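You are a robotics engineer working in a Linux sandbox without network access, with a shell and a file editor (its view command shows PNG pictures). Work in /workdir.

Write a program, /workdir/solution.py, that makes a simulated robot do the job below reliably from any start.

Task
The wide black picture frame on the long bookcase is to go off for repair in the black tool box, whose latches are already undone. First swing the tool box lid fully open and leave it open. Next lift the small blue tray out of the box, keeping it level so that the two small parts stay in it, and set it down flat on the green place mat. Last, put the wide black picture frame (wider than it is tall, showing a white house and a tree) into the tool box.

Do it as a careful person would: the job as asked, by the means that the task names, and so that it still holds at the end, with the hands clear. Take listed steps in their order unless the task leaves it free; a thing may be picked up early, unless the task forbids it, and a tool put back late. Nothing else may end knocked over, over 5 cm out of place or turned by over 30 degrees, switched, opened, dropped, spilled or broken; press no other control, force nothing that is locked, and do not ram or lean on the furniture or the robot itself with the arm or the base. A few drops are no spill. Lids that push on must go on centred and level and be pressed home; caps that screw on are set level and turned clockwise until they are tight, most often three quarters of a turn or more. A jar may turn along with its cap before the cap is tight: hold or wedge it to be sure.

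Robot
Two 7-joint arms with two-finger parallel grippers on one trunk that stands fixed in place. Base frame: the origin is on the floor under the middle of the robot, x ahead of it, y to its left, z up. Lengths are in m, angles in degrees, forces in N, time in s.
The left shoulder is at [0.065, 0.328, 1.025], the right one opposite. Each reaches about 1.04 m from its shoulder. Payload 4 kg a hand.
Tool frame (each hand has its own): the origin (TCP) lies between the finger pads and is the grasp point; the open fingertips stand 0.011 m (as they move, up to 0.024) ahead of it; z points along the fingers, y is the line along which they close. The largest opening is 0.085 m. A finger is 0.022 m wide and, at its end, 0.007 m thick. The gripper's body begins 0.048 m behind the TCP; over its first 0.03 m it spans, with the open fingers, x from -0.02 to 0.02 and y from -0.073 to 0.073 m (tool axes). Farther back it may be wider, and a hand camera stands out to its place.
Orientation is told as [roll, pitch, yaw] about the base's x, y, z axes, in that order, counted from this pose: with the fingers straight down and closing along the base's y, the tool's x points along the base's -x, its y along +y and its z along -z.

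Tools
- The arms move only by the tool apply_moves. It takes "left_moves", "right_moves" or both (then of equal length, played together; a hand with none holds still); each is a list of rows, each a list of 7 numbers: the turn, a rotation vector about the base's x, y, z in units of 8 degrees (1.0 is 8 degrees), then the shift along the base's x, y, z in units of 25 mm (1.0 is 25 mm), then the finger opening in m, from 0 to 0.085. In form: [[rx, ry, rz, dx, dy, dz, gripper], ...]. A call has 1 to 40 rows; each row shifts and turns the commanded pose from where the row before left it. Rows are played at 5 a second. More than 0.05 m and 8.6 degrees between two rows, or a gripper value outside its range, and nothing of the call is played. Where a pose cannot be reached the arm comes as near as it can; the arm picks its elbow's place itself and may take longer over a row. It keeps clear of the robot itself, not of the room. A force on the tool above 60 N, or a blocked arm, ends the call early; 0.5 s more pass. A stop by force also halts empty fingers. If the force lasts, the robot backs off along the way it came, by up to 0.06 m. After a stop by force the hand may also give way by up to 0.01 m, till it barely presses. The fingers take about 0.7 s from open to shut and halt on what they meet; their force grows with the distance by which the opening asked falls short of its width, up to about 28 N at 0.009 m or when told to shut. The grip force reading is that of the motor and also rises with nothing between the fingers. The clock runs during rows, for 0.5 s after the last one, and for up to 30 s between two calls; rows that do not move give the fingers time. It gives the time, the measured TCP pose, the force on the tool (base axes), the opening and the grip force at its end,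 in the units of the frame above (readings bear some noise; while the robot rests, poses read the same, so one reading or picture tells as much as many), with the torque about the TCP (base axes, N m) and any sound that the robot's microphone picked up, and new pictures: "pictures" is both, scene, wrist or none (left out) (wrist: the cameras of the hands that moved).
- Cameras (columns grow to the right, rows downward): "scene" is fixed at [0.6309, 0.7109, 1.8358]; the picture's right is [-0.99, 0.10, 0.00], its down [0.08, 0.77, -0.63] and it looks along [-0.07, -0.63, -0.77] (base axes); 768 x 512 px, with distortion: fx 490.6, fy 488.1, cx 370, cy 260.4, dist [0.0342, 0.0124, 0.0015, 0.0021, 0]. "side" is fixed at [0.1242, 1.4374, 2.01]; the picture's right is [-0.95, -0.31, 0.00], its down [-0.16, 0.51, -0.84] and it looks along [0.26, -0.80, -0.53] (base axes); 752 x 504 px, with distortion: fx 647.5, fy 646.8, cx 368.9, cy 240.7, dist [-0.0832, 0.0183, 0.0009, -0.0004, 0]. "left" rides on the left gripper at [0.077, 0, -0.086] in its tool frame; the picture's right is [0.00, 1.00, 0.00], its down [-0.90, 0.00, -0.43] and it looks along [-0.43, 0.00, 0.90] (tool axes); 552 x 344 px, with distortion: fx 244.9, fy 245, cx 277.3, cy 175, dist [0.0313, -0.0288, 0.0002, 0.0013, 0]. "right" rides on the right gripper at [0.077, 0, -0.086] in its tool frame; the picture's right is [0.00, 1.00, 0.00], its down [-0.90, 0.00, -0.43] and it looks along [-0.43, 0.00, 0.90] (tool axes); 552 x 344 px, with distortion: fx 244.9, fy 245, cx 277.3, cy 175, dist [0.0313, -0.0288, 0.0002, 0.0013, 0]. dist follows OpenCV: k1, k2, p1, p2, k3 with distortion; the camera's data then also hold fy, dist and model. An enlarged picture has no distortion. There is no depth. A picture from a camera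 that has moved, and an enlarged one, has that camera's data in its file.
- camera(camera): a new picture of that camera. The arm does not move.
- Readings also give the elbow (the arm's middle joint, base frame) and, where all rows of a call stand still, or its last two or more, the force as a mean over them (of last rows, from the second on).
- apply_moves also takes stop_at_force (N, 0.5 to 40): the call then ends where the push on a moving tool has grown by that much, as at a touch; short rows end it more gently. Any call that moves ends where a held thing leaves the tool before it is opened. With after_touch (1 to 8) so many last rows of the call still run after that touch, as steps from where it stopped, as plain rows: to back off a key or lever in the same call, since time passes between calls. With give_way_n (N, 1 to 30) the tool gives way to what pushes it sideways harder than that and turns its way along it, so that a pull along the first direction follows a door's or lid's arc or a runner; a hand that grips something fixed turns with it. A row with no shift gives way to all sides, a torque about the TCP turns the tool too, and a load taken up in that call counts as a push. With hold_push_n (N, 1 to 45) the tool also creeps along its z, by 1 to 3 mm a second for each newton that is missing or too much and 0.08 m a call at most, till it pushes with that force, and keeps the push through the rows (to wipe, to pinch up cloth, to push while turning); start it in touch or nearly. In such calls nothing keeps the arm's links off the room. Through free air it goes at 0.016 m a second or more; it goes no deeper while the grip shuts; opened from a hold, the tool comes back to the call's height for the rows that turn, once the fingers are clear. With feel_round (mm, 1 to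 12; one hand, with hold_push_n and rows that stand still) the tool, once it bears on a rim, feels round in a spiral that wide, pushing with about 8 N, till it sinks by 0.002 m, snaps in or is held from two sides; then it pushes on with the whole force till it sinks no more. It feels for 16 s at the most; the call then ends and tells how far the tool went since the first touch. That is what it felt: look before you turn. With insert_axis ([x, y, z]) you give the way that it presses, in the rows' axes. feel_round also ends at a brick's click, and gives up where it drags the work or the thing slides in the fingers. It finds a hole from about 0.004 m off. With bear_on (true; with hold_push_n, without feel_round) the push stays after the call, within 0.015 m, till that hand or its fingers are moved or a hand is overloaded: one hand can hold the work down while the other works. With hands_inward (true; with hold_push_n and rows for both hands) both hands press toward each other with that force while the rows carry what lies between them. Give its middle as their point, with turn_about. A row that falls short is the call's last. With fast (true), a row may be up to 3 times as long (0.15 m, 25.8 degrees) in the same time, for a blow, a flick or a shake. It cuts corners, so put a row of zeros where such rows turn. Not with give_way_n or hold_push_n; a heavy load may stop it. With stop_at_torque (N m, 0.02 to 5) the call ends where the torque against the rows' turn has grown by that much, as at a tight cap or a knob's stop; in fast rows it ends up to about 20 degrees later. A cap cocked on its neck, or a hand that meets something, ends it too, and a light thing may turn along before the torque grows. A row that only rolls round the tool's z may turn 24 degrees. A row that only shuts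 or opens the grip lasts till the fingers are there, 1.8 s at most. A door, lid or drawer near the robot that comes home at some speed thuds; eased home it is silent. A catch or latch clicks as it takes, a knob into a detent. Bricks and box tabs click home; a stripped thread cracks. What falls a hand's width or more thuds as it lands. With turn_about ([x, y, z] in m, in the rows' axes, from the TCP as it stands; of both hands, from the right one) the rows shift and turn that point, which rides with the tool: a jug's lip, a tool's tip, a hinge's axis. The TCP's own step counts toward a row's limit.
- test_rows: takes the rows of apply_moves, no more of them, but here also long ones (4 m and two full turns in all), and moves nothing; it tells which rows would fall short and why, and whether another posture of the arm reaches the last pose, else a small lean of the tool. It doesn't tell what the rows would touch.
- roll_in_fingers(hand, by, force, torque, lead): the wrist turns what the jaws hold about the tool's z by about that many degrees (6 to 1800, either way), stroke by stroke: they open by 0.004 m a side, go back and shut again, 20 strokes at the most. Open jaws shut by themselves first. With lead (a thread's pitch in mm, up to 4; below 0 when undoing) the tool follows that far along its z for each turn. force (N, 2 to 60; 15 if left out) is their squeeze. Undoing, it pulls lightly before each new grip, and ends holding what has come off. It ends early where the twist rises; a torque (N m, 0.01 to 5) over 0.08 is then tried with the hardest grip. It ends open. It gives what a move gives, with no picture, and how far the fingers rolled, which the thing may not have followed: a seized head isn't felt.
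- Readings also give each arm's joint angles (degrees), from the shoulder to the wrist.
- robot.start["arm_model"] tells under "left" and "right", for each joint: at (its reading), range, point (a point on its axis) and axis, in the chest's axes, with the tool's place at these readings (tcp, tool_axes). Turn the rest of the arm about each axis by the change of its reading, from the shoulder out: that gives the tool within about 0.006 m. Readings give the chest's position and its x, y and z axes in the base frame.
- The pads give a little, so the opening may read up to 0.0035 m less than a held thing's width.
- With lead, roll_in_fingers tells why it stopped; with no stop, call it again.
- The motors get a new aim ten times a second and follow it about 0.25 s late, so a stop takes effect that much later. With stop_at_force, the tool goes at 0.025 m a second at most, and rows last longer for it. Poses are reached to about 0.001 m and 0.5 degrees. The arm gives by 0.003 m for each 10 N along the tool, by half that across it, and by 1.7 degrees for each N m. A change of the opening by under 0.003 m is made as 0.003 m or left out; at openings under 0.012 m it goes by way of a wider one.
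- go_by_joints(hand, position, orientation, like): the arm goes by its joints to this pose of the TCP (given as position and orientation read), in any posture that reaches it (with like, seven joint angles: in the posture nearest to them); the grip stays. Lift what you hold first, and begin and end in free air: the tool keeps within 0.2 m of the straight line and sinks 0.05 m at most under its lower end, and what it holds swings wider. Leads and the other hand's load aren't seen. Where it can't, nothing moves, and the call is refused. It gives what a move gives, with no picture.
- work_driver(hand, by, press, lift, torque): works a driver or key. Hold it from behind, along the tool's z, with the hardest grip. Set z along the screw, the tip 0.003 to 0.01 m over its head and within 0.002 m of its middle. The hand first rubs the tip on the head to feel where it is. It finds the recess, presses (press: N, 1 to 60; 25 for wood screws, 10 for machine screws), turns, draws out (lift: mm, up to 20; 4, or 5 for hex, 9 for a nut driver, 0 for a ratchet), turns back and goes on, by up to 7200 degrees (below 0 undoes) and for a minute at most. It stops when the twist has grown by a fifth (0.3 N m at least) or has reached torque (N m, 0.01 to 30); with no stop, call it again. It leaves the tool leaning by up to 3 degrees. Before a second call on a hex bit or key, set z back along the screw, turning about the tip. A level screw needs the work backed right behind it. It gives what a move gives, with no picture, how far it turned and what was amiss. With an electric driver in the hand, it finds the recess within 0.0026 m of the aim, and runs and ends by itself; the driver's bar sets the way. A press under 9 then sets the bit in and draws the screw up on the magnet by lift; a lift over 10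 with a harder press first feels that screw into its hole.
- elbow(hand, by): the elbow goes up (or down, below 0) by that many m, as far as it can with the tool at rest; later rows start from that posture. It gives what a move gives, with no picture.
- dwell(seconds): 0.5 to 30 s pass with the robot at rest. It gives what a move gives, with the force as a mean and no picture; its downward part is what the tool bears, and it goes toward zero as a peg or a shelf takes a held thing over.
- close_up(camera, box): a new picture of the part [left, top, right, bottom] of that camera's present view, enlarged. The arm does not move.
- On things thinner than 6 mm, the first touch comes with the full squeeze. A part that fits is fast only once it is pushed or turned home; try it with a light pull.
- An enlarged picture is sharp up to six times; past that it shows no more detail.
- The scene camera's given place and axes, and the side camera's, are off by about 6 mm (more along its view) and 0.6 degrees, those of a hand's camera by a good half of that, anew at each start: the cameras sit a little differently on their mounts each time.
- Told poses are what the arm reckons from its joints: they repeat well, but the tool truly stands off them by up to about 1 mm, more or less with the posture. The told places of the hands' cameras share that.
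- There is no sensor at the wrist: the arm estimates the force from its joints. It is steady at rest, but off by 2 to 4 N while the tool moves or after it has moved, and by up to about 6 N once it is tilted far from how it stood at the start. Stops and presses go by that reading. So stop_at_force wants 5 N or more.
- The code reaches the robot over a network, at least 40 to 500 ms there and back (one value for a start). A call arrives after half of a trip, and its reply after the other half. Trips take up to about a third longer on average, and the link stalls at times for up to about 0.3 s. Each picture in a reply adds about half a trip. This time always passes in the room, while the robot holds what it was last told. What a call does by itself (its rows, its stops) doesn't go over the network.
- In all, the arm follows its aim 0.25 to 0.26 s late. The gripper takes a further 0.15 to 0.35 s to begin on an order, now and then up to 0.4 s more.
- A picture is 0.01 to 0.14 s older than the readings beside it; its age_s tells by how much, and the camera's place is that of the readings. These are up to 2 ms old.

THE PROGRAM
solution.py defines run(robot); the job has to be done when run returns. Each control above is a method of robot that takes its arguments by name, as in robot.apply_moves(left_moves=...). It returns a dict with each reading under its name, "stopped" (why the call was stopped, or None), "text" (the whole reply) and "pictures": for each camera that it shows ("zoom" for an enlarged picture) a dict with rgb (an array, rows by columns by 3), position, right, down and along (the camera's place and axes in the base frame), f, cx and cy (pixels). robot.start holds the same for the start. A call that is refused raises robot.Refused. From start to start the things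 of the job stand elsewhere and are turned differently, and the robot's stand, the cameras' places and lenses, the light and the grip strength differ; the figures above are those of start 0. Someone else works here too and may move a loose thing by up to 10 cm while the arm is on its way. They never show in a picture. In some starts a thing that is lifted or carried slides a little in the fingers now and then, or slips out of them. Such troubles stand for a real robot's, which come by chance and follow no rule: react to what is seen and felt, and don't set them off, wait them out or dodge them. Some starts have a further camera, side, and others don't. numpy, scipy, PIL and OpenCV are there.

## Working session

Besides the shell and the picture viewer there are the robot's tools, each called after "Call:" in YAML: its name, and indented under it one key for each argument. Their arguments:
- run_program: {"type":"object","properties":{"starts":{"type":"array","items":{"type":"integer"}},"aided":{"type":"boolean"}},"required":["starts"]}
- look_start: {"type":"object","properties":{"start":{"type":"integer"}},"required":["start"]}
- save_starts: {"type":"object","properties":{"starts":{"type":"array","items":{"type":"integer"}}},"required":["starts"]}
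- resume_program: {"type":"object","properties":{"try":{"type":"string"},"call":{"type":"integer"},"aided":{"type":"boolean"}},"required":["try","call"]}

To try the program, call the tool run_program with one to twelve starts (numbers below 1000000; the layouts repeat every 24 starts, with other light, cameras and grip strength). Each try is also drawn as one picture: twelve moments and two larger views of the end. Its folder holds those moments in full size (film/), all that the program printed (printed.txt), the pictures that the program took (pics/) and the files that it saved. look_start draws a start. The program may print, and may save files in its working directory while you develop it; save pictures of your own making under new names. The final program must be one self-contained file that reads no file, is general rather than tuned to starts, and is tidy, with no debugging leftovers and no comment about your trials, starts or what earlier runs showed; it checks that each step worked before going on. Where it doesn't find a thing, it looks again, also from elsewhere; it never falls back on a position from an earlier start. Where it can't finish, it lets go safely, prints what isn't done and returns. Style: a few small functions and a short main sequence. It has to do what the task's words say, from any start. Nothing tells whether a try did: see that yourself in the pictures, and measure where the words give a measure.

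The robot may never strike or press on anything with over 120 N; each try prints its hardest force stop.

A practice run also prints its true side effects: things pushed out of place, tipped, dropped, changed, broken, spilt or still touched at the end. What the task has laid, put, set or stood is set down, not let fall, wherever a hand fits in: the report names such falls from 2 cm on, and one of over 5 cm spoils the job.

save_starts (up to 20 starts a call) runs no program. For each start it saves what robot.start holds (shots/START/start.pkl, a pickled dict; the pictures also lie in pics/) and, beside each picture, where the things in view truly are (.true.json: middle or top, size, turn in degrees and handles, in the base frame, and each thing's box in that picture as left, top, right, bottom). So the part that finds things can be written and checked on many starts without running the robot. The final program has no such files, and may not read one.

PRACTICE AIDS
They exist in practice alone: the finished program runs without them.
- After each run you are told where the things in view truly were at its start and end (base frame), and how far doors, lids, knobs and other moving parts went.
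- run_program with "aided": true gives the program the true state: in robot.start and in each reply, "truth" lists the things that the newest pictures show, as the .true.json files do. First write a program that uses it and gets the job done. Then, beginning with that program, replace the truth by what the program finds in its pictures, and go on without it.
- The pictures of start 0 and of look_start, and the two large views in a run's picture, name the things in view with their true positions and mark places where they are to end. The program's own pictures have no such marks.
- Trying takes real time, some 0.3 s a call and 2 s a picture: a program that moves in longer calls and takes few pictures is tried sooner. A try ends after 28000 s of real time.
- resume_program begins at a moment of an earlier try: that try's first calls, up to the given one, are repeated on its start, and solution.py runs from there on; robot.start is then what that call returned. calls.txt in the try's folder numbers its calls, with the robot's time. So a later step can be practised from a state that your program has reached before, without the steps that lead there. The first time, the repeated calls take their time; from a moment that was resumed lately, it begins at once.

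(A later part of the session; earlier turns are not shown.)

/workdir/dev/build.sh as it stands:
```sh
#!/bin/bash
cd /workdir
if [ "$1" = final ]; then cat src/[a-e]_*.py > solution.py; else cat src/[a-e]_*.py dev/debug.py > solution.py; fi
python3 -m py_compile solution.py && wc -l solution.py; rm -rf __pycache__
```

```bash
cd /workdir && sed -i "s/print('\\\\n' \* 3000 + 'end')/print(' ' * 4000 + 'end')/" dev/debug.py; tail -2 dev/debug.py; grep -v '^\s*$' runs/010_start0/printed.txt | sed -n 14,130p | cut -c1-210
```

```text
        pickle.dump(LOG, open('log.pkl', 'wb'))
    print(' ' * 4000 + 'end')
 * cell box at [680.  10. 930.] yaw 1.0 ERR [-2.7 -1.4  0.   1. ]
  #17 l t37 n6 p[ 555.9    7.9 1064.4] o[-172   90   10] F[3.8 2.9 1.4] op85.2 q[  59   38   -2  120  117   81 -160]   
  #18 l t39 n3 p[ 556.     8.3 1064.4] o[-166   90   15] F[3.6 4.  1.5] op69.9 q[  59   38   -2  120  117   81 -160]   
  #19 l t48 n40 p[ 820.8   11.1 1273.6] o[150  90 -30] F[ 2.8 -3.4 -0.5] op69.9 q[  37   37    3   69  110   38 -117]   
  #20 l t49 n3 p[ 821.2   12.5 1273.5] o[157  90 -22] F[2.5 1.4 0.1] op85.2 q[  37   37    4   69  110   38 -117]   
  #21 l t51 n6 p[ 766.2   11.1 1274.2] o[154  90 -25] F[3.6 1.5 1.4] op85.2 q[  41   31    2   80  113   43 -121]   
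  #22 l t55 n11 p[ 394.   180.9 1259.8] o[  0  52 156] F[ 3.1 -0.3  1. ] op85.2 q[ 65 -30  16 108  33  54 -32]   
  #23 l t59 n0 p[ 424.7  328.  1259.5] o[  0  52 180] F[1.8 0.2 1.2] op85.2 q[  0 -27   0 108   0  47   0]   
  #24 look [('tool box ', [0.85, 0.013, 1.153], 100.0), ('label dis', [0.684, 0.01, 0.944], 0), ('picture f', [0.627, -0.374, 1.002], 0)]
lid 102.0
 * mat at [672. 341. 930.] yaw 0.8 ERR [-8.2  0.6  0.   0.8] match 0.86 1.0s
  #32 l t63 n5 p[ 384.7  161.8 1260.7] o[  0  52 152] F[3.2 1.4 2.4] op85.2 q[ 17 -27  -4 107  -9  48   9]   
  #33 l t65 n3 p[ 385.   163.  1260.7] o[  0  52 152] F[2.3 0.6 1.6] op31.5 q[ 17 -27  -4 107  -9  48   9]   
  #34 look [('tool box ', [0.85, 0.013, 1.153], 100.0), ('label dis', [0.684, 0.01, 0.944], 0), ('picture f', [0.627, -0.374, 1.002], 0)]
 * tray at [686.  11. 934.] yaw 1.0 ERR [1.9 1.3 0.  0. ] match 0.81 2.0s
  #39 l t70 n9 p[ 675.2   78.8 1070.1] o[   0   15 -179] F[-0.6 -0.1  1.9] op31.5 q[ 22  42  -9  43  14  83 -30]   
  #40 look [('tool box ', [0.85, 0.013, 1.153], 100.0), ('label dis', [0.684, 0.01, 0.944], 0), ('picture f', [0.627, -0.374, 1.002], 0)]
 * tray at [682.   7. 934.] yaw 1.0 ERR [-1.6 -2.9  0.   0. ] match 0.85 2.3s
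  #45 l t74 n1 p[ 673.1   75.2 1067.8] o[   0   15 -179] F[0.3 0.9 1.4] op31.5 q[ 22  42 -10  44  14  82 -30]   
  #46 l t77 n9 p[680.6  69.3 965.7] o[   0   15 -179] F[ 2.2  0.7 -0.2] op31.5 q[ 22  45  -9  57  14  66 -33]   
  #47 look [('tool box ', [0.85, 0.013, 1.153], 100.0), ('label dis', [0.684, 0.01, 0.944], 0), ('picture f', [0.627, -0.374, 1.002], 0)]
  #48 l t78 n3 p[680.4  69.1 966. ] o[   0   15 -179] F[2.2 0.8 0.1] op3.9 q[ 22  45  -9  57  14  66 -33]   
grip 0.0039
  #49 l t81 n11 p[678.6  71.2 987.9] o[   0   15 -179] F[ 1.2  0.1 -0.5] op3.9 q[ 22  44  -9  55  14  69 -32]   
  #50 look [('tool box ', [0.85, 0.013, 1.153], 100.0), ('label dis', [0.682, 0.009, 0.966], 0), ('picture f', [0.627, -0.374, 1.002], 0)]
  #51 l t84 n11 p[ 662.5   79.  1111.3] o[   0   15 -179] F[2.8 2.3 1.1] op3.9 q[ 23  41  -8  37  13  89 -29]   
  #52 look [('tool box ', [0.85, 0.013, 1.153], 100.0), ('label dis', [0.667, 0.017, 1.089], 0), ('picture f', [0.627, -0.374, 1.002], 0)]
  #53 l t90 n24 p[ 610.5  355.7 1111.2] o[   0   15 -104] F[-0.2  1.   0.6] op3.9 q[ 11  31  11  54   9  92 -77]   
  #54 look [('tool box ', [0.85, 0.013, 1.153], 100.0), ('label dis', [0.672, 0.345, 1.08], 3), ('picture f', [0.627, -0.374, 1.002], 0)]
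 * mat at [682. -70. 930.] yaw 91.0 ERR [   1.7 -410.4    0.   -89. ] match 0.00 1.3s
  #58 l t94 n11 p[610.  354.5 984.8] o[   0   15 -104] F[-0.4 -0.2  0.7] op3.9 q[ 11  33   9  74  11  70 -82]   
  #59 look [('tool box ', [0.85, 0.013, 1.153], 100.0), ('label dis', [0.671, 0.344, 0.953], 3), ('picture f', [0.627, -0.374, 1.002], 0)]
  #60 l t97 n14 p[610.6 356.2 972.5] o[   0   15 -104] F[0.1 1.5 3.7] op3.9 q[ 10  34   9  75  10  68 -82] {'stop_at_force': 5.0} stopped in row 8 (left hand): the force on the tool changed by as much 
touch True 0.007470770672934557
  #61 l t99 n3 p[610.5 356.2 972.5] o[   0   15 -104] F[-0.1  1.2  3.2] op32.1 q[ 10  34   9  75  10  68 -82]   
  #62 l t102 n12 p[ 606.3  342.7 1106.5] o[   0   15 -104] F[ 0.3  1.5 -1.4] op32.1 q[ 11  31  10  56   9  91 -79]   
  #63 l t104 n11 p[ 425.7  336.7 1260.3] o[   0   52 -179] F[1.9 0.5 1.4] op32.1 q[ 28 -28  11 108  24  50 -23]   
  #64 l t106 n3 p[ 424.9  337.9 1260.7] o[   0   52 -178] F[3.3 2.7 2.5] op84.9 q[ 27 -28  11 108  24  50 -24]   
  #65 l t108 n0 p[ 425.   327.8 1260.1] o[   0   52 -180] F[2.1 1.5 1.6] op84.9 q[  0 -27   0 108   0  47   0]   
  #66 look [('tool box ', [0.85, 0.013, 1.153], 100.0), ('label dis', [0.672, 0.344, 0.943], 0), ('picture f', [0.627, -0.374, 1.002], 0)]
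 * tray at [669. 341. 933.] yaw 76.0 ERR [-2.8 -3.   0.  -0. ] match 0.79 2.2s
 * frame at [ 629. -374.  930.] yaw 36.8 ERR [ 1.6 -0.4  0.  -0.2] match 0.87 7.9s
  #74 r t120 n1 p[ 413.4 -358.9 1259.6] o[ -1  52 175] F[-0.2 -1.2  2.1] op85.2 q[ -2 -28   2 108   0  48   0]   
  #75 r t122 n3 p[ 413.3 -359.  1259.6] o[ -1  52 175] F[-0.2 -1.5  1.9] op55.2 q[ -3 -28   2 108   1  48  -1]   
  #76 look [('tool box ', [0.85, 0.013, 1.153], 100.0), ('label dis', [0.672, 0.344, 0.943], 0), ('picture f', [0.627, -0.374, 1.002], 0)]
 * frame at [ 629. -374.  930.] yaw 37.0 ERR [ 1.6 -0.2  0.  -0. ] match 0.85 9.4s
  #81 r t136 n6 p[ 588.  -389.1 1111.2] o[  17   44 -130] F[ 0.5 -0.1  1. ] op55.2 q[ 31  17  72 104 -67  64 109]   
  #82 look [('tool box ', [0.85, 0.013, 1.153], 100.0), ('label dis', [0.672, 0.344, 0.943], 0), ('picture f', [0.627, -0.374, 1.002], 0)]
 * frame at [ 626. -375.  930.] yaw 37.0 ERR [-0.9 -0.9  0.   0. ] match 0.96 7.6s
  #87 r t147 n1 p[ 584.2 -391.1 1109.4] o[  16   44 -132] F[-1.3  0.4 -0.4] op55.2 q[ 31  17  73 104 -66  64 108]   
  #88 r t148 n6 p[ 624.2 -371.3 1068.6] o[  17   44 -132] F[-1.   0.   0.7] op55.2 q[ 28  24  68 105 -76  63 113]   
  #89 look [('tool box ', [0.85, 0.013, 1.153], 100.0), ('label dis', [0.672, 0.344, 0.943], 0), ('picture f', [0.627, -0.374, 1.002], 0)]
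  #90 r t149 n1 p[ 623.9 -372.2 1068.5] o[  17   44 -131] F[ 0.  -0.1  0.9] op55.2 q[ 27  25  68 104 -75  63 113]   
  #91 r t151 n3 p[ 623.9 -372.1 1068.4] o[  17   44 -131] F[-0.3  0.1  0.9] op12.9 q[ 27  25  68 104 -75  63 113]   
grip 0.0129
  #92 r t154 n11 p[ 623.7 -372.7 1088.9] o[  17   44 -131] F[-1.4 -0.5 -1.5] op12.9 q[ 28  23  69 102 -72  64 109]   
  #93 look [('tool box ', [0.85, 0.013, 1.153], 100.0), ('label dis', [0.672, 0.344, 0.943], 0), ('picture f', [0.627, -0.374, 1.022], 1)]
  #94 r t157 n12 p[ 593.6 -369.7 1216.6] o[  17   44 -131] F[-0.4 -0.1 -2.5] op12.9 q[ 40  12  78  88 -55  71  88]   
  #95 look [('tool box ', [0.85, 0.013, 1.153], 100.0), ('label dis', [0.672, 0.344, 0.943], 0), ('picture f', [0.597, -0.371, 1.15], 1)]
  #96 r t164 n28 p[ 678.6  -51.  1215.7] o[ 17  44 -97] F[ 0.7  0.3 -1.4] op12.9 q[ 36  34  57  57 -72  83  84]   
  #97 look [('tool box ', [0.85, 0.013, 1.153], 100.0), ('label dis', [0.672, 0.344, 0.943], 0), ('picture f', [0.682, -0.05, 1.148], 0)]
  #101 r t167 n10 p[ 676.9  -48.5 1098.7] o[ 16  44 -97] F[-0.4  1.  -1.1] op12.9 q[ 40  37  56  76 -77  73 101]   
  #102 look [('tool box ', [0.85, 0.013, 1.153], 100.0), ('label dis', [0.672, 0.344, 0.943], 0), ('picture f', [0.68, -0.048, 1.032], 1)]
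  #103 r t171 n18 p[ 678.1  -47.8 1073.1] o[ 16  44 -97] F[ 1.   0.6 -0.1] op12.9 q[ 40  38  54  79 -78  71 104] {'stop_at_force': 5.0} stopped in row 17 (right hand): the force on the tool changed by as mu 
touch True 0.00047026209690015364
  #104 r t173 n3 p[ 677.9  -48.6 1072.9] o[ 16  44 -97] F[0.7 0.2 1.2] op54.9 q[ 40  38  54  79 -78  71 104]   
  #105 r t175 n6 p[ 658.3  -83.3 1111. ] o[ 17  44 -97] F[-0.3  0.   1.2] op54.9 q[ 38  33  56  80 -74  74 104]   
  #106 r t178 n9 p[ 387.1 -195.2 1260.6] o[   1   52 -157] F[-1.6 -1.   1.2] op54.9 q[ 22 -28   0 108   1  48  -1]   
  #107 look [('tool box ', [0.85, 0.013, 1.153], 100.0), ('label dis', [0.672, 0.344, 0.943], 0), ('picture f', [0.681, -0.048, 1.006], 0)]
  #111 r t180 n0 p[ 414.7 -332.2 1260.2] o[  0  52 180] F[ 0.1 -0.2  0. ] op54.9 q[  0 -28   1 108   0  48   0]   
end
```

View /workdir/runs/010_start0/film.png

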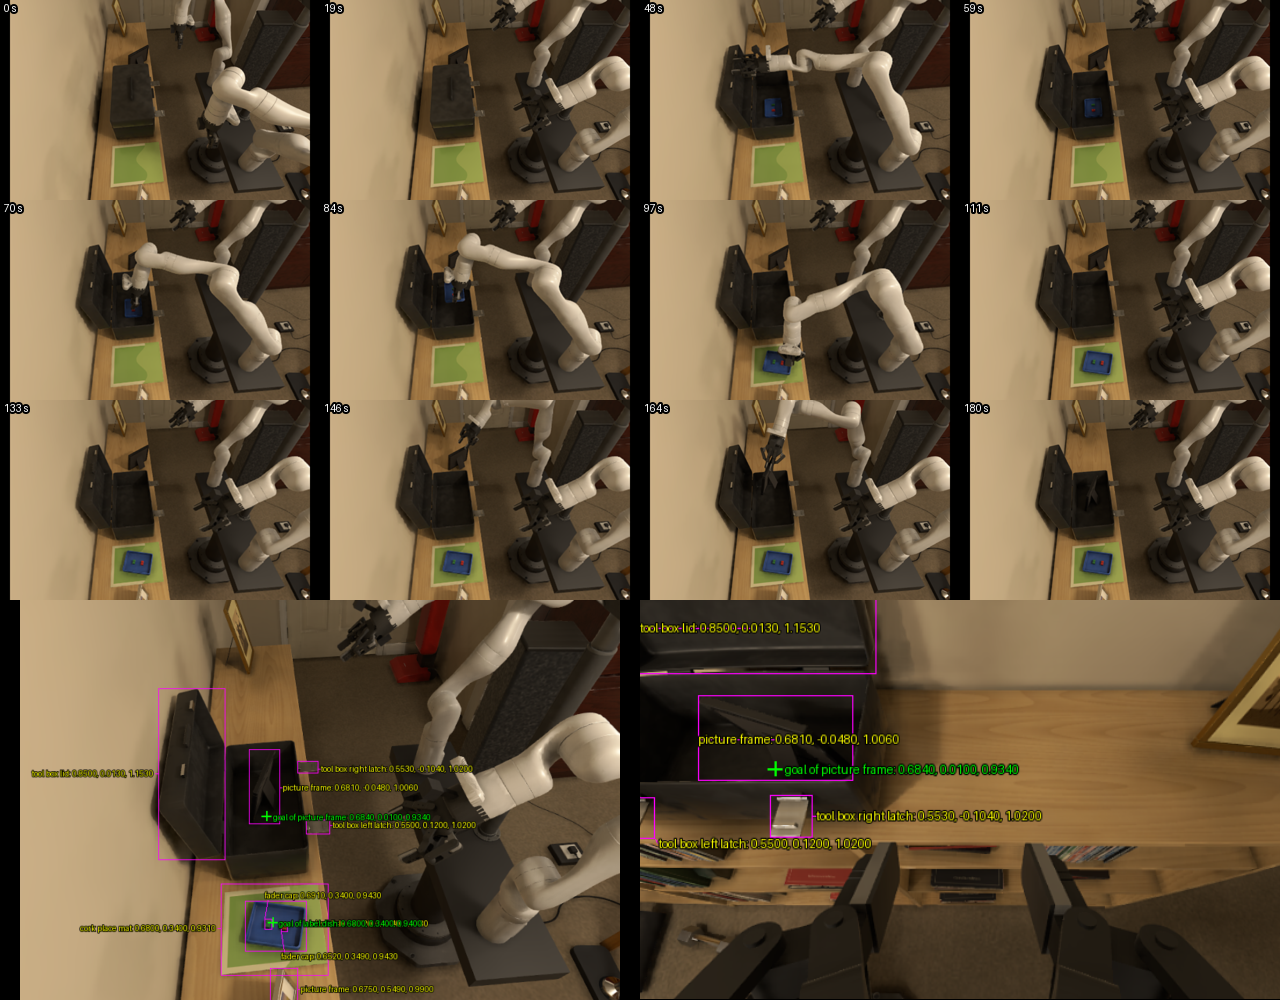

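```bash
cd /workdir && dev/build.sh
```

```text
838 solution.py
```

Call:
run_program:
  starts: [1,2,3,4,5,6]
  aided: true

```text
start 1: the program ran to its end; ended at 40 s after 18 calls; force stops 0; side effects: none; picture: runs/011_start1/film.png
truly, at the start (base frame, m): tool box lid middle [0.677, 0.01, 1.095], turned to -0.0 degrees (shut 0.0, open 100.0); cork place mat middle [0.68, 0.34, 0.931], turned -90.0 degrees; picture frame middle [0.661, -0.322, 1.002], turned 71.0 degrees; tool box left latch middle [0.547, 0.122, 1.02], turned to 90.0 degrees (shut 0.0, open 90.0); tool box right latch middle [0.547, -0.102, 1.02], turned to 90.0 degrees (shut 0.0, open 90.0); picture frame middle [0.675, 0.549, 0.99], turned -104.0 degrees; disc case middle [0.627, 0.327, 0.812], turned -90.0 degrees; disc case middle [0.63, 0.351, 0.812], turned -90.0 degrees; disc case middle [0.628, 0.291, 0.812], turned -90.0 degrees; disc case middle [0.635, 0.339, 0.812], turned -90.0 degrees; disc case middle [0.633, 0.303, 0.812], turned -90.0 degrees; disc case middle [0.635, 0.315, 0.812], turned -90.0 degrees; disc case middle [0.632, 0.267, 0.812], turned -90.0 degrees; disc case middle [0.636, 0.279, 0.812], turned -90.0 degrees; disc case middle [0.629, 0.255, 0.812], turned -90.0 degrees; disc case middle [0.631, 0.243, 0.812], turned -90.0 degrees
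truly, at the end (base frame, m): tool box lid middle [0.677, 0.01, 1.095], turned to -0.0 degrees (shut 0.0, open 100.0); cork place mat middle [0.68, 0.34, 0.931], turned -90.0 degrees; picture frame middle [0.661, -0.322, 1.002], turned 71.0 degrees; tool box right latch middle [0.547, -0.102, 1.02], turned to 90.0 degrees (shut 0.0, open 90.0); tool box left latch middle [0.547, 0.122, 1.02], turned to 90.0 degrees (shut 0.0, open 90.0); tool box middle [0.678, 0.01, 0.994], turned -90.0 degrees; disc case middle [0.631, 0.195, 0.812], turned -90.0 degrees; disc case middle [0.628, 0.207, 0.812], turned -90.0 degrees; disc case middle [0.629, 0.219, 0.812], turned -90.0 degrees; disc case middle [0.636, 0.231, 0.812], turned -90.0 degrees; disc case middle [0.631, 0.243, 0.812], turned -90.0 degrees; disc case middle [0.629, 0.255, 0.812], turned -90.0 degrees; disc case middle [0.632, 0.267, 0.812], turned -90.0 degrees; disc case middle [0.636, 0.279, 0.812], turned -90.0 degrees; disc case middle [0.628, 0.291, 0.812], turned -90.0 degrees; disc case middle [0.633, 0.303, 0.812], turned -90.0 degrees
truly, parts that move: tool box lid turns from 0 (shut) to 100 (open) degrees: -0 at the start, -0 to -0 on the way, -0 at the end; tool box left latch turns from 0 (shut) to 90 (open) degrees: 90 at the start, 90 to 90 on the way, 90 at the end; tool box right latch turns from 0 (shut) to 90 (open) degrees: 90 at the start, 90 to 90 on the way, 90 at the end
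                                                                                                                                                                                                                                                                                                                                                                                                                                                                                                                                                                                                                                                                                                                                                                                                                                                                                                                                                                                                                                                                                                                                                                                                                                                                                                                                                                                                                                                                                                                                                                                                                                                                                                                                                                                                                                                                                                                                                                                                                                                                                                                                                                                                                                                                                                                                                                                                                                                                                                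                                                                                                end

start 2: the program ran to its end; ended at 224 s after 111 calls; force stops 0; side effects: none; picture: runs/011_start2/film.png
truly, at the start (base frame, m): tool box lid middle [0.677, 0.01, 1.095], turned to -0.0 degrees (shut 0.0, open 100.0); cork place mat middle [0.68, 0.34, 0.931], turned -90.0 degrees; picture frame middle [0.727, -0.39, 1.002], turned -24.0 degrees; tool box left latch middle [0.547, 0.122, 1.02], turned to 90.0 degrees (shut 0.0, open 90.0); tool box right latch middle [0.547, -0.102, 1.02], turned to 90.0 degrees (shut 0.0, open 90.0); picture frame middle [0.675, 0.549, 0.99], turned -104.0 degrees; disc case middle [0.627, 0.327, 0.812], turned -90.0 degrees; disc case middle [0.63, 0.351, 0.812], turned -90.0 degrees; disc case middle [0.628, 0.291, 0.812], turned -90.0 degrees; disc case middle [0.635, 0.339, 0.812], turned -90.0 degrees; disc case middle [0.633, 0.303, 0.812], turned -90.0 degrees; disc case middle [0.635, 0.315, 0.812], turned -90.0 degrees; disc case middle [0.632, 0.267, 0.812], turned -90.0 degrees; disc case middle [0.636, 0.279, 0.812], turned -90.0 degrees; disc case middle [0.629, 0.255, 0.812], turned -90.0 degrees; disc case middle [0.631, 0.243, 0.812], turned -90.0 degrees
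truly, at the end (base frame, m): tool box lid middle [0.847, 0.011, 1.153], turned to 100.0 degrees (shut 0.0, open 100.0); label dish middle [0.679, 0.343, 0.943], turned -14.0 degrees; cork place mat middle [0.68, 0.34, 0.931], turned -90.0 degrees; picture frame middle [0.727, -0.39, 1.002], turned -24.0 degrees; gig box top [0.682, 0.009, 0.934], turned -89.0 degrees; fader cap middle [0.659, 0.348, 0.943], turned -14.0 degrees; fader cap middle [0.698, 0.338, 0.943], turned -14.0 degrees; picture frame middle [0.675, 0.549, 0.99], turned -104.0 degrees; tool box left latch middle [0.547, 0.119, 1.02], turned to 90.0 degrees (shut 0.0, open 90.0); disc case middle [0.63, 0.351, 0.812], turned -90.0 degrees; disc case middle [0.627, 0.327, 0.812], turned -90.0 degrees; disc case middle [0.633, 0.303, 0.812], turned -90.0 degrees; disc case middle [0.628, 0.291, 0.812], turned -90.0 degrees; disc case middle [0.632, 0.267, 0.812], turned -90.0 degrees; disc case middle [0.629, 0.255, 0.812], turned -90.0 degrees; disc case middle [0.631, 0.243, 0.812], turned -90.0 degrees
truly, parts that move: tool box lid turns from 0 (shut) to 100 (open) degrees: -0 at the start, -0 to 100 on the way, 100 at the end; tool box left latch turns from 0 (shut) to 90 (open) degrees: 90 at the start, 90 to 90 on the way, 90 at the end; tool box right latch turns from 0 (shut) to 90 (open) degrees: 90 at the start, 90 to 90 on the way, 90 at the end
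                                                                                                                                                                                                                                                                                                                                                                                                                                                                                                                                                                                                                                                                                                                                                                                                                                                                                                                                                                                                                                                                                                                                                                                                                                                                                                                                                                                                                                                                                                                                                                                                                                                                                                                                                                                                                                                                                                                                                                                                                                                                                                                                                                                                                                                                                                                                                                                                                                                                                                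                                                                                                end

start 3: the program ran to its end; ended at 30 s after 11 calls; force stops 0; side effects: none; picture: runs/011_start3/film.png
truly, at the start (base frame, m): tool box lid middle [0.627, 0.01, 1.095], turned to -0.0 degrees (shut 0.0, open 100.0); cork place mat middle [0.63, 0.34, 0.931], turned -90.0 degrees; picture frame middle [0.608, -0.283, 1.002], turned 146.0 degrees; tool box left latch middle [0.497, 0.122, 1.02], turned to 90.0 degrees (shut 0.0, open 90.0); tool box right latch middle [0.497, -0.102, 1.02], turned to 90.0 degrees (shut 0.0, open 90.0); picture frame middle [0.625, 0.549, 0.99], turned -104.0 degrees; disc case middle [0.577, 0.327, 0.812], turned -90.0 degrees; disc case middle [0.58, 0.351, 0.812], turned -90.0 degrees; disc case middle [0.578, 0.291, 0.812], turned -90.0 degrees; disc case middle [0.585, 0.339, 0.812], turned -90.0 degrees; disc case middle [0.585, 0.315, 0.812], turned -90.0 degrees; disc case middle [0.583, 0.303, 0.812], turned -90.0 degrees; disc case middle [0.586, 0.279, 0.812], turned -90.0 degrees; disc case middle [0.582, 0.267, 0.812], turned -90.0 degrees; disc case middle [0.579, 0.255, 0.812], turned -90.0 degrees; disc case middle [0.581, 0.243, 0.812], turned -90.0 degrees
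truly, at the end (base frame, m): tool box lid middle [0.627, 0.01, 1.095], turned to -0.0 degrees (shut 0.0, open 100.0); cork place mat middle [0.63, 0.34, 0.931], turned -90.0 degrees; picture frame middle [0.608, -0.283, 1.002], turned 146.0 degrees; tool box right latch middle [0.497, -0.102, 1.02], turned to 90.0 degrees (shut 0.0, open 90.0)
truly, parts that move: tool box lid turns from 0 (shut) to 100 (open) degrees: -0 at the start, -0 to -0 on the way, -0 at the end; tool box left latch turns from 0 (shut) to 90 (open) degrees: 90 at the start, 90 to 90 on the way, 90 at the end; tool box right latch turns from 0 (shut) to 90 (open) degrees: 90 at the start, 90 to 90 on the way, 90 at the end
                                                                                                                                                                                                                                                                                                                                                                                                                                                                                                                                                                                                                                                                                                                                                                                                                                                                                                                                                                                                                                                                                                                                                                                                                                                                                                                                                                                                                                                                                                                                                                                                                                                                                                                                                     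                                                                                                                                                                                                                                                                                                                                                                                                                                                                                                                                                                                                                                                                                                                                                                                                                                           end

start 4: the program ran to its end; ended at 39 s after 18 calls; force stops 0; side effects: none; picture: runs/011_start4/film.png
truly, at the start (base frame, m): tool box lid middle [0.677, 0.01, 1.095], turned to -0.0 degrees (shut 0.0, open 100.0); cork place mat middle [0.68, 0.34, 0.931], turned -90.0 degrees; picture frame middle [0.72, -0.393, 1.002], turned -28.0 degrees; tool box left latch middle [0.547, 0.122, 1.02], turned to 90.0 degrees (shut 0.0, open 90.0); tool box right latch middle [0.547, -0.102, 1.02], turned to 90.0 degrees (shut 0.0, open 90.0); picture frame middle [0.675, 0.549, 0.99], turned -104.0 degrees; disc case middle [0.627, 0.327, 0.812], turned -90.0 degrees; disc case middle [0.63, 0.351, 0.812], turned -90.0 degrees; disc case middle [0.628, 0.291, 0.812], turned -90.0 degrees; disc case middle [0.635, 0.339, 0.812], turned -90.0 degrees; disc case middle [0.633, 0.303, 0.812], turned -90.0 degrees; disc case middle [0.635,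 0.315, 0.812], turned -90.0 degrees; disc case middle [0.632, 0.267, 0.812], turned -90.0 degrees; disc case middle [0.636, 0.279, 0.812], turned -90.0 degrees; disc case middle [0.629, 0.255, 0.812], turned -90.0 degrees; disc case middle [0.631, 0.243, 0.812], turned -90.0 degrees
truly, at the end (base frame, m): tool box lid middle [0.68, 0.01, 1.095], turned to -0.0 degrees (shut 0.0, open 100.0); cork place mat middle [0.68, 0.34, 0.931], turned -90.0 degrees; picture frame middle [0.72, -0.393, 1.002], turned -28.0 degrees; tool box right latch middle [0.549, -0.102, 1.02], turned to 90.0 degrees (shut 0.0, open 90.0); tool box left latch middle [0.55, 0.122, 1.02], turned to 90.0 degrees (shut 0.0, open 90.0); tool box middle [0.68, 0.01, 0.994], turned -90.0 degrees; disc case middle [0.631, 0.195, 0.812], turned -90.0 degrees; disc case middle [0.628, 0.207, 0.812], turned -90.0 degrees; disc case middle [0.629, 0.219, 0.812], turned -90.0 degrees; disc case middle [0.629, 0.255, 0.812], turned -90.0 degrees; disc case middle [0.628, 0.291, 0.812], turned -90.0 degrees; disc case middle [0.633, 0.303, 0.812], turned -90.0 degrees; disc case middle [0.635, 0.315, 0.812], turned -90.0 degrees; disc case middle [0.627, 0.327, 0.812], turned -90.0 degrees; tape box middle [0.672, -0.311, 0.79], turned -88.0 degrees; tape box middle [0.671, -0.308, 0.774], turned -94.0 degrees
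truly, parts that move: tool box lid turns from 0 (shut) to 100 (open) degrees: -0 at the start, -0 to -0 on the way, -0 at the end; tool box left latch turns from 0 (shut) to 90 (open) degrees: 90 at the start, 90 to 90 on the way, 90 at the end; tool box right latch turns from 0 (shut) to 90 (open) degrees: 90 at the start, 90 to 90 on the way, 90 at the end
                                                                                                                                                                                                                                                                                                                                                                                                                                                                                                                                                                                                                                                                                                                                                                                                                                                                                                                                                                                                                                                                                                                                                                                                                                                                                                                                                                                                                                                                                                                                                                                                                                                                                                                                                                                                                                                                                                                                                                                                                                                                                                                     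                                                                                                                                                                                                                                                                                                                                                                                                                                                                           end

start 5: the program ran to its end; ended at 198 s after 111 calls; force stops 0; side effects: none; picture: runs/011_start5/film.png
truly, at the start (base frame, m): tool box lid middle [0.677, 0.01, 1.095], turned to -0.0 degrees (shut 0.0, open 100.0); cork place mat middle [0.759, 0.337, 0.931], turned 97.0 degrees; picture frame middle [0.679, -0.373, 1.002], turned -134.0 degrees; tool box left latch middle [0.547, 0.122, 1.02], turned to 90.0 degrees (shut 0.0, open 90.0); tool box right latch middle [0.547, -0.102, 1.02], turned to 90.0 degrees (shut 0.0, open 90.0); picture frame middle [0.675, 0.549, 0.99], turned -104.0 degrees; disc case middle [0.627, 0.327, 0.812], turned -90.0 degrees; disc case middle [0.63, 0.351, 0.812], turned -90.0 degrees; disc case middle [0.628, 0.291, 0.812], turned -90.0 degrees; disc case middle [0.635, 0.339, 0.812], turned -90.0 degrees; disc case middle [0.633, 0.303, 0.812], turned -90.0 degrees; disc case middle [0.635, 0.315, 0.812], turned -90.0 degrees; disc case middle [0.632, 0.267, 0.812], turned -90.0 degrees; disc case middle [0.636, 0.279, 0.812], turned -90.0 degrees; disc case middle [0.629, 0.255, 0.812], turned -90.0 degrees; disc case middle [0.631, 0.243, 0.812], turned -90.0 degrees
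truly, at the end (base frame, m): tool box lid middle [0.847, 0.012, 1.153], turned to 100.0 degrees (shut 0.0, open 100.0); label dish middle [0.767, 0.336, 0.943], turned -126.0 degrees; cork place mat middle [0.759, 0.337, 0.931], turned 97.0 degrees; picture frame middle [0.679, -0.373, 1.002], turned -134.0 degrees; gig box top [0.682, 0.009, 0.934], turned -89.0 degrees; fader cap middle [0.779, 0.352, 0.943], turned -127.0 degrees; fader cap middle [0.755, 0.32, 0.943], turned -127.0 degrees; picture frame middle [0.675, 0.549, 0.99], turned -104.0 degrees; disc case middle [0.63, 0.351, 0.812], turned -90.0 degrees; disc case middle [0.635, 0.339, 0.812], turned -90.0 degrees; disc case middle [0.627, 0.327, 0.812], turned -90.0 degrees; disc case middle [0.635, 0.315, 0.812], turned -90.0 degrees; disc case middle [0.633, 0.303, 0.812], turned -90.0 degrees; disc case middle [0.628, 0.291, 0.812], turned -90.0 degrees; disc case middle [0.636, 0.279, 0.812], turned -90.0 degrees; tool box left latch middle [0.547, 0.118, 1.02], turned to 90.0 degrees (shut 0.0, open 90.0)
truly, parts that move: tool box lid turns from 0 (shut) to 100 (open) degrees: -0 at the start, -0 to 100 on the way, 100 at the end; tool box left latch turns from 0 (shut) to 90 (open) degrees: 90 at the start, 90 to 90 on the way, 90 at the end; tool box right latch turns from 0 (shut) to 90 (open) degrees: 90 at the start, 90 to 90 on the way, 90 at the end
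                                                                                                                                                                                                                                                                                                                                                                                                                                                                                                                                                                                                                                                                                                                                                                                                                                                                                                                                                                                                                                                                                                                                                                                                                                                                                                                                                                                                                                                                                                                                                                                                                                                                                                                                                                                                                                                                                                                                                                                                                                                                                                                                                                                                                                                                                                                                                                                                                                                                                                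                                                                                                end

start 6: the program ran to its end; ended at 46 s after 19 calls; force stops 0; side effects: gig box lid is still touched; picture: runs/011_start6/film.png
truly, at the start (base frame, m): tool box lid middle [0.627, 0.01, 1.095], turned to -0.0 degrees (shut 0.0, open 100.0); cork place mat middle [0.63, 0.34, 0.931], turned -90.0 degrees; picture frame middle [0.668, -0.45, 1.002], turned -144.0 degrees; tool box left latch middle [0.497, 0.122, 1.02], turned to 90.0 degrees (shut 0.0, open 90.0); tool box right latch middle [0.497, -0.102, 1.02], turned to 90.0 degrees (shut 0.0, open 90.0); picture frame middle [0.625, 0.549, 0.99], turned -104.0 degrees; disc case middle [0.577, 0.327, 0.812], turned -90.0 degrees; disc case middle [0.58, 0.351, 0.812], turned -90.0 degrees; disc case middle [0.578, 0.291, 0.812], turned -90.0 degrees; disc case middle [0.585, 0.339, 0.812], turned -90.0 degrees; disc case middle [0.585, 0.315, 0.812], turned -90.0 degrees; disc case middle [0.583, 0.303, 0.812], turned -90.0 degrees; disc case middle [0.586, 0.279, 0.812], turned -90.0 degrees; disc case middle [0.582, 0.267, 0.812], turned -90.0 degrees; disc case middle [0.579, 0.255, 0.812], turned -90.0 degrees; disc case middle [0.581, 0.243, 0.812], turned -90.0 degrees
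truly, at the end (base frame, m): tool box lid middle [0.8, 0.011, 1.154], turned to 99.5 degrees (shut 0.0, open 100.0); label dish middle [0.635, 0.008, 0.944], turned -89.0 degrees; cork place mat middle [0.63, 0.34, 0.931], turned -90.0 degrees; picture frame middle [0.668, -0.45, 1.002], turned -144.0 degrees; gig box top [0.635, 0.009, 0.934], turned -89.0 degrees; tool box middle [0.633, 0.008, 0.994], turned -89.0 degrees; tool box right latch middle [0.504, -0.105, 1.02], turned to 90.0 degrees (shut 0.0, open 90.0); fader cap middle [0.635, -0.012, 0.944], turned -89.0 degrees; fader cap middle [0.635, 0.028, 0.944], turned -89.0 degrees; tool box left latch middle [0.501, 0.119, 1.02], turned to 90.0 degrees (shut 0.0, open 90.0)
truly, parts that move: tool box lid turns from 0 (shut) to 100 (open) degrees: -0 at the start, -0 to 99.5 on the way, 99.5 at the end; tool box left latch turns from 0 (shut) to 90 (open) degrees: 90 at the start, 90 to 90 on the way, 90 at the end; tool box right latch turns from 0 (shut) to 90 (open) degrees: 90 at the start, 90 to 90 on the way, 90 at the end
                                                                                                                                                                                                                                                                                                                                                                                                                                                                                                                                                                                                                                                                                                                                                                                                                                                                                                                                                                                                                                                                                                                                                                                                                                                                                                                                 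                                                                                                                                                                                                                                                                                                                                                                                                                                                                                                                                                                                                                                                                                                                                                                                                                                                                                                                                                                                                                                                                                                                                                                                                                                                               end
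```

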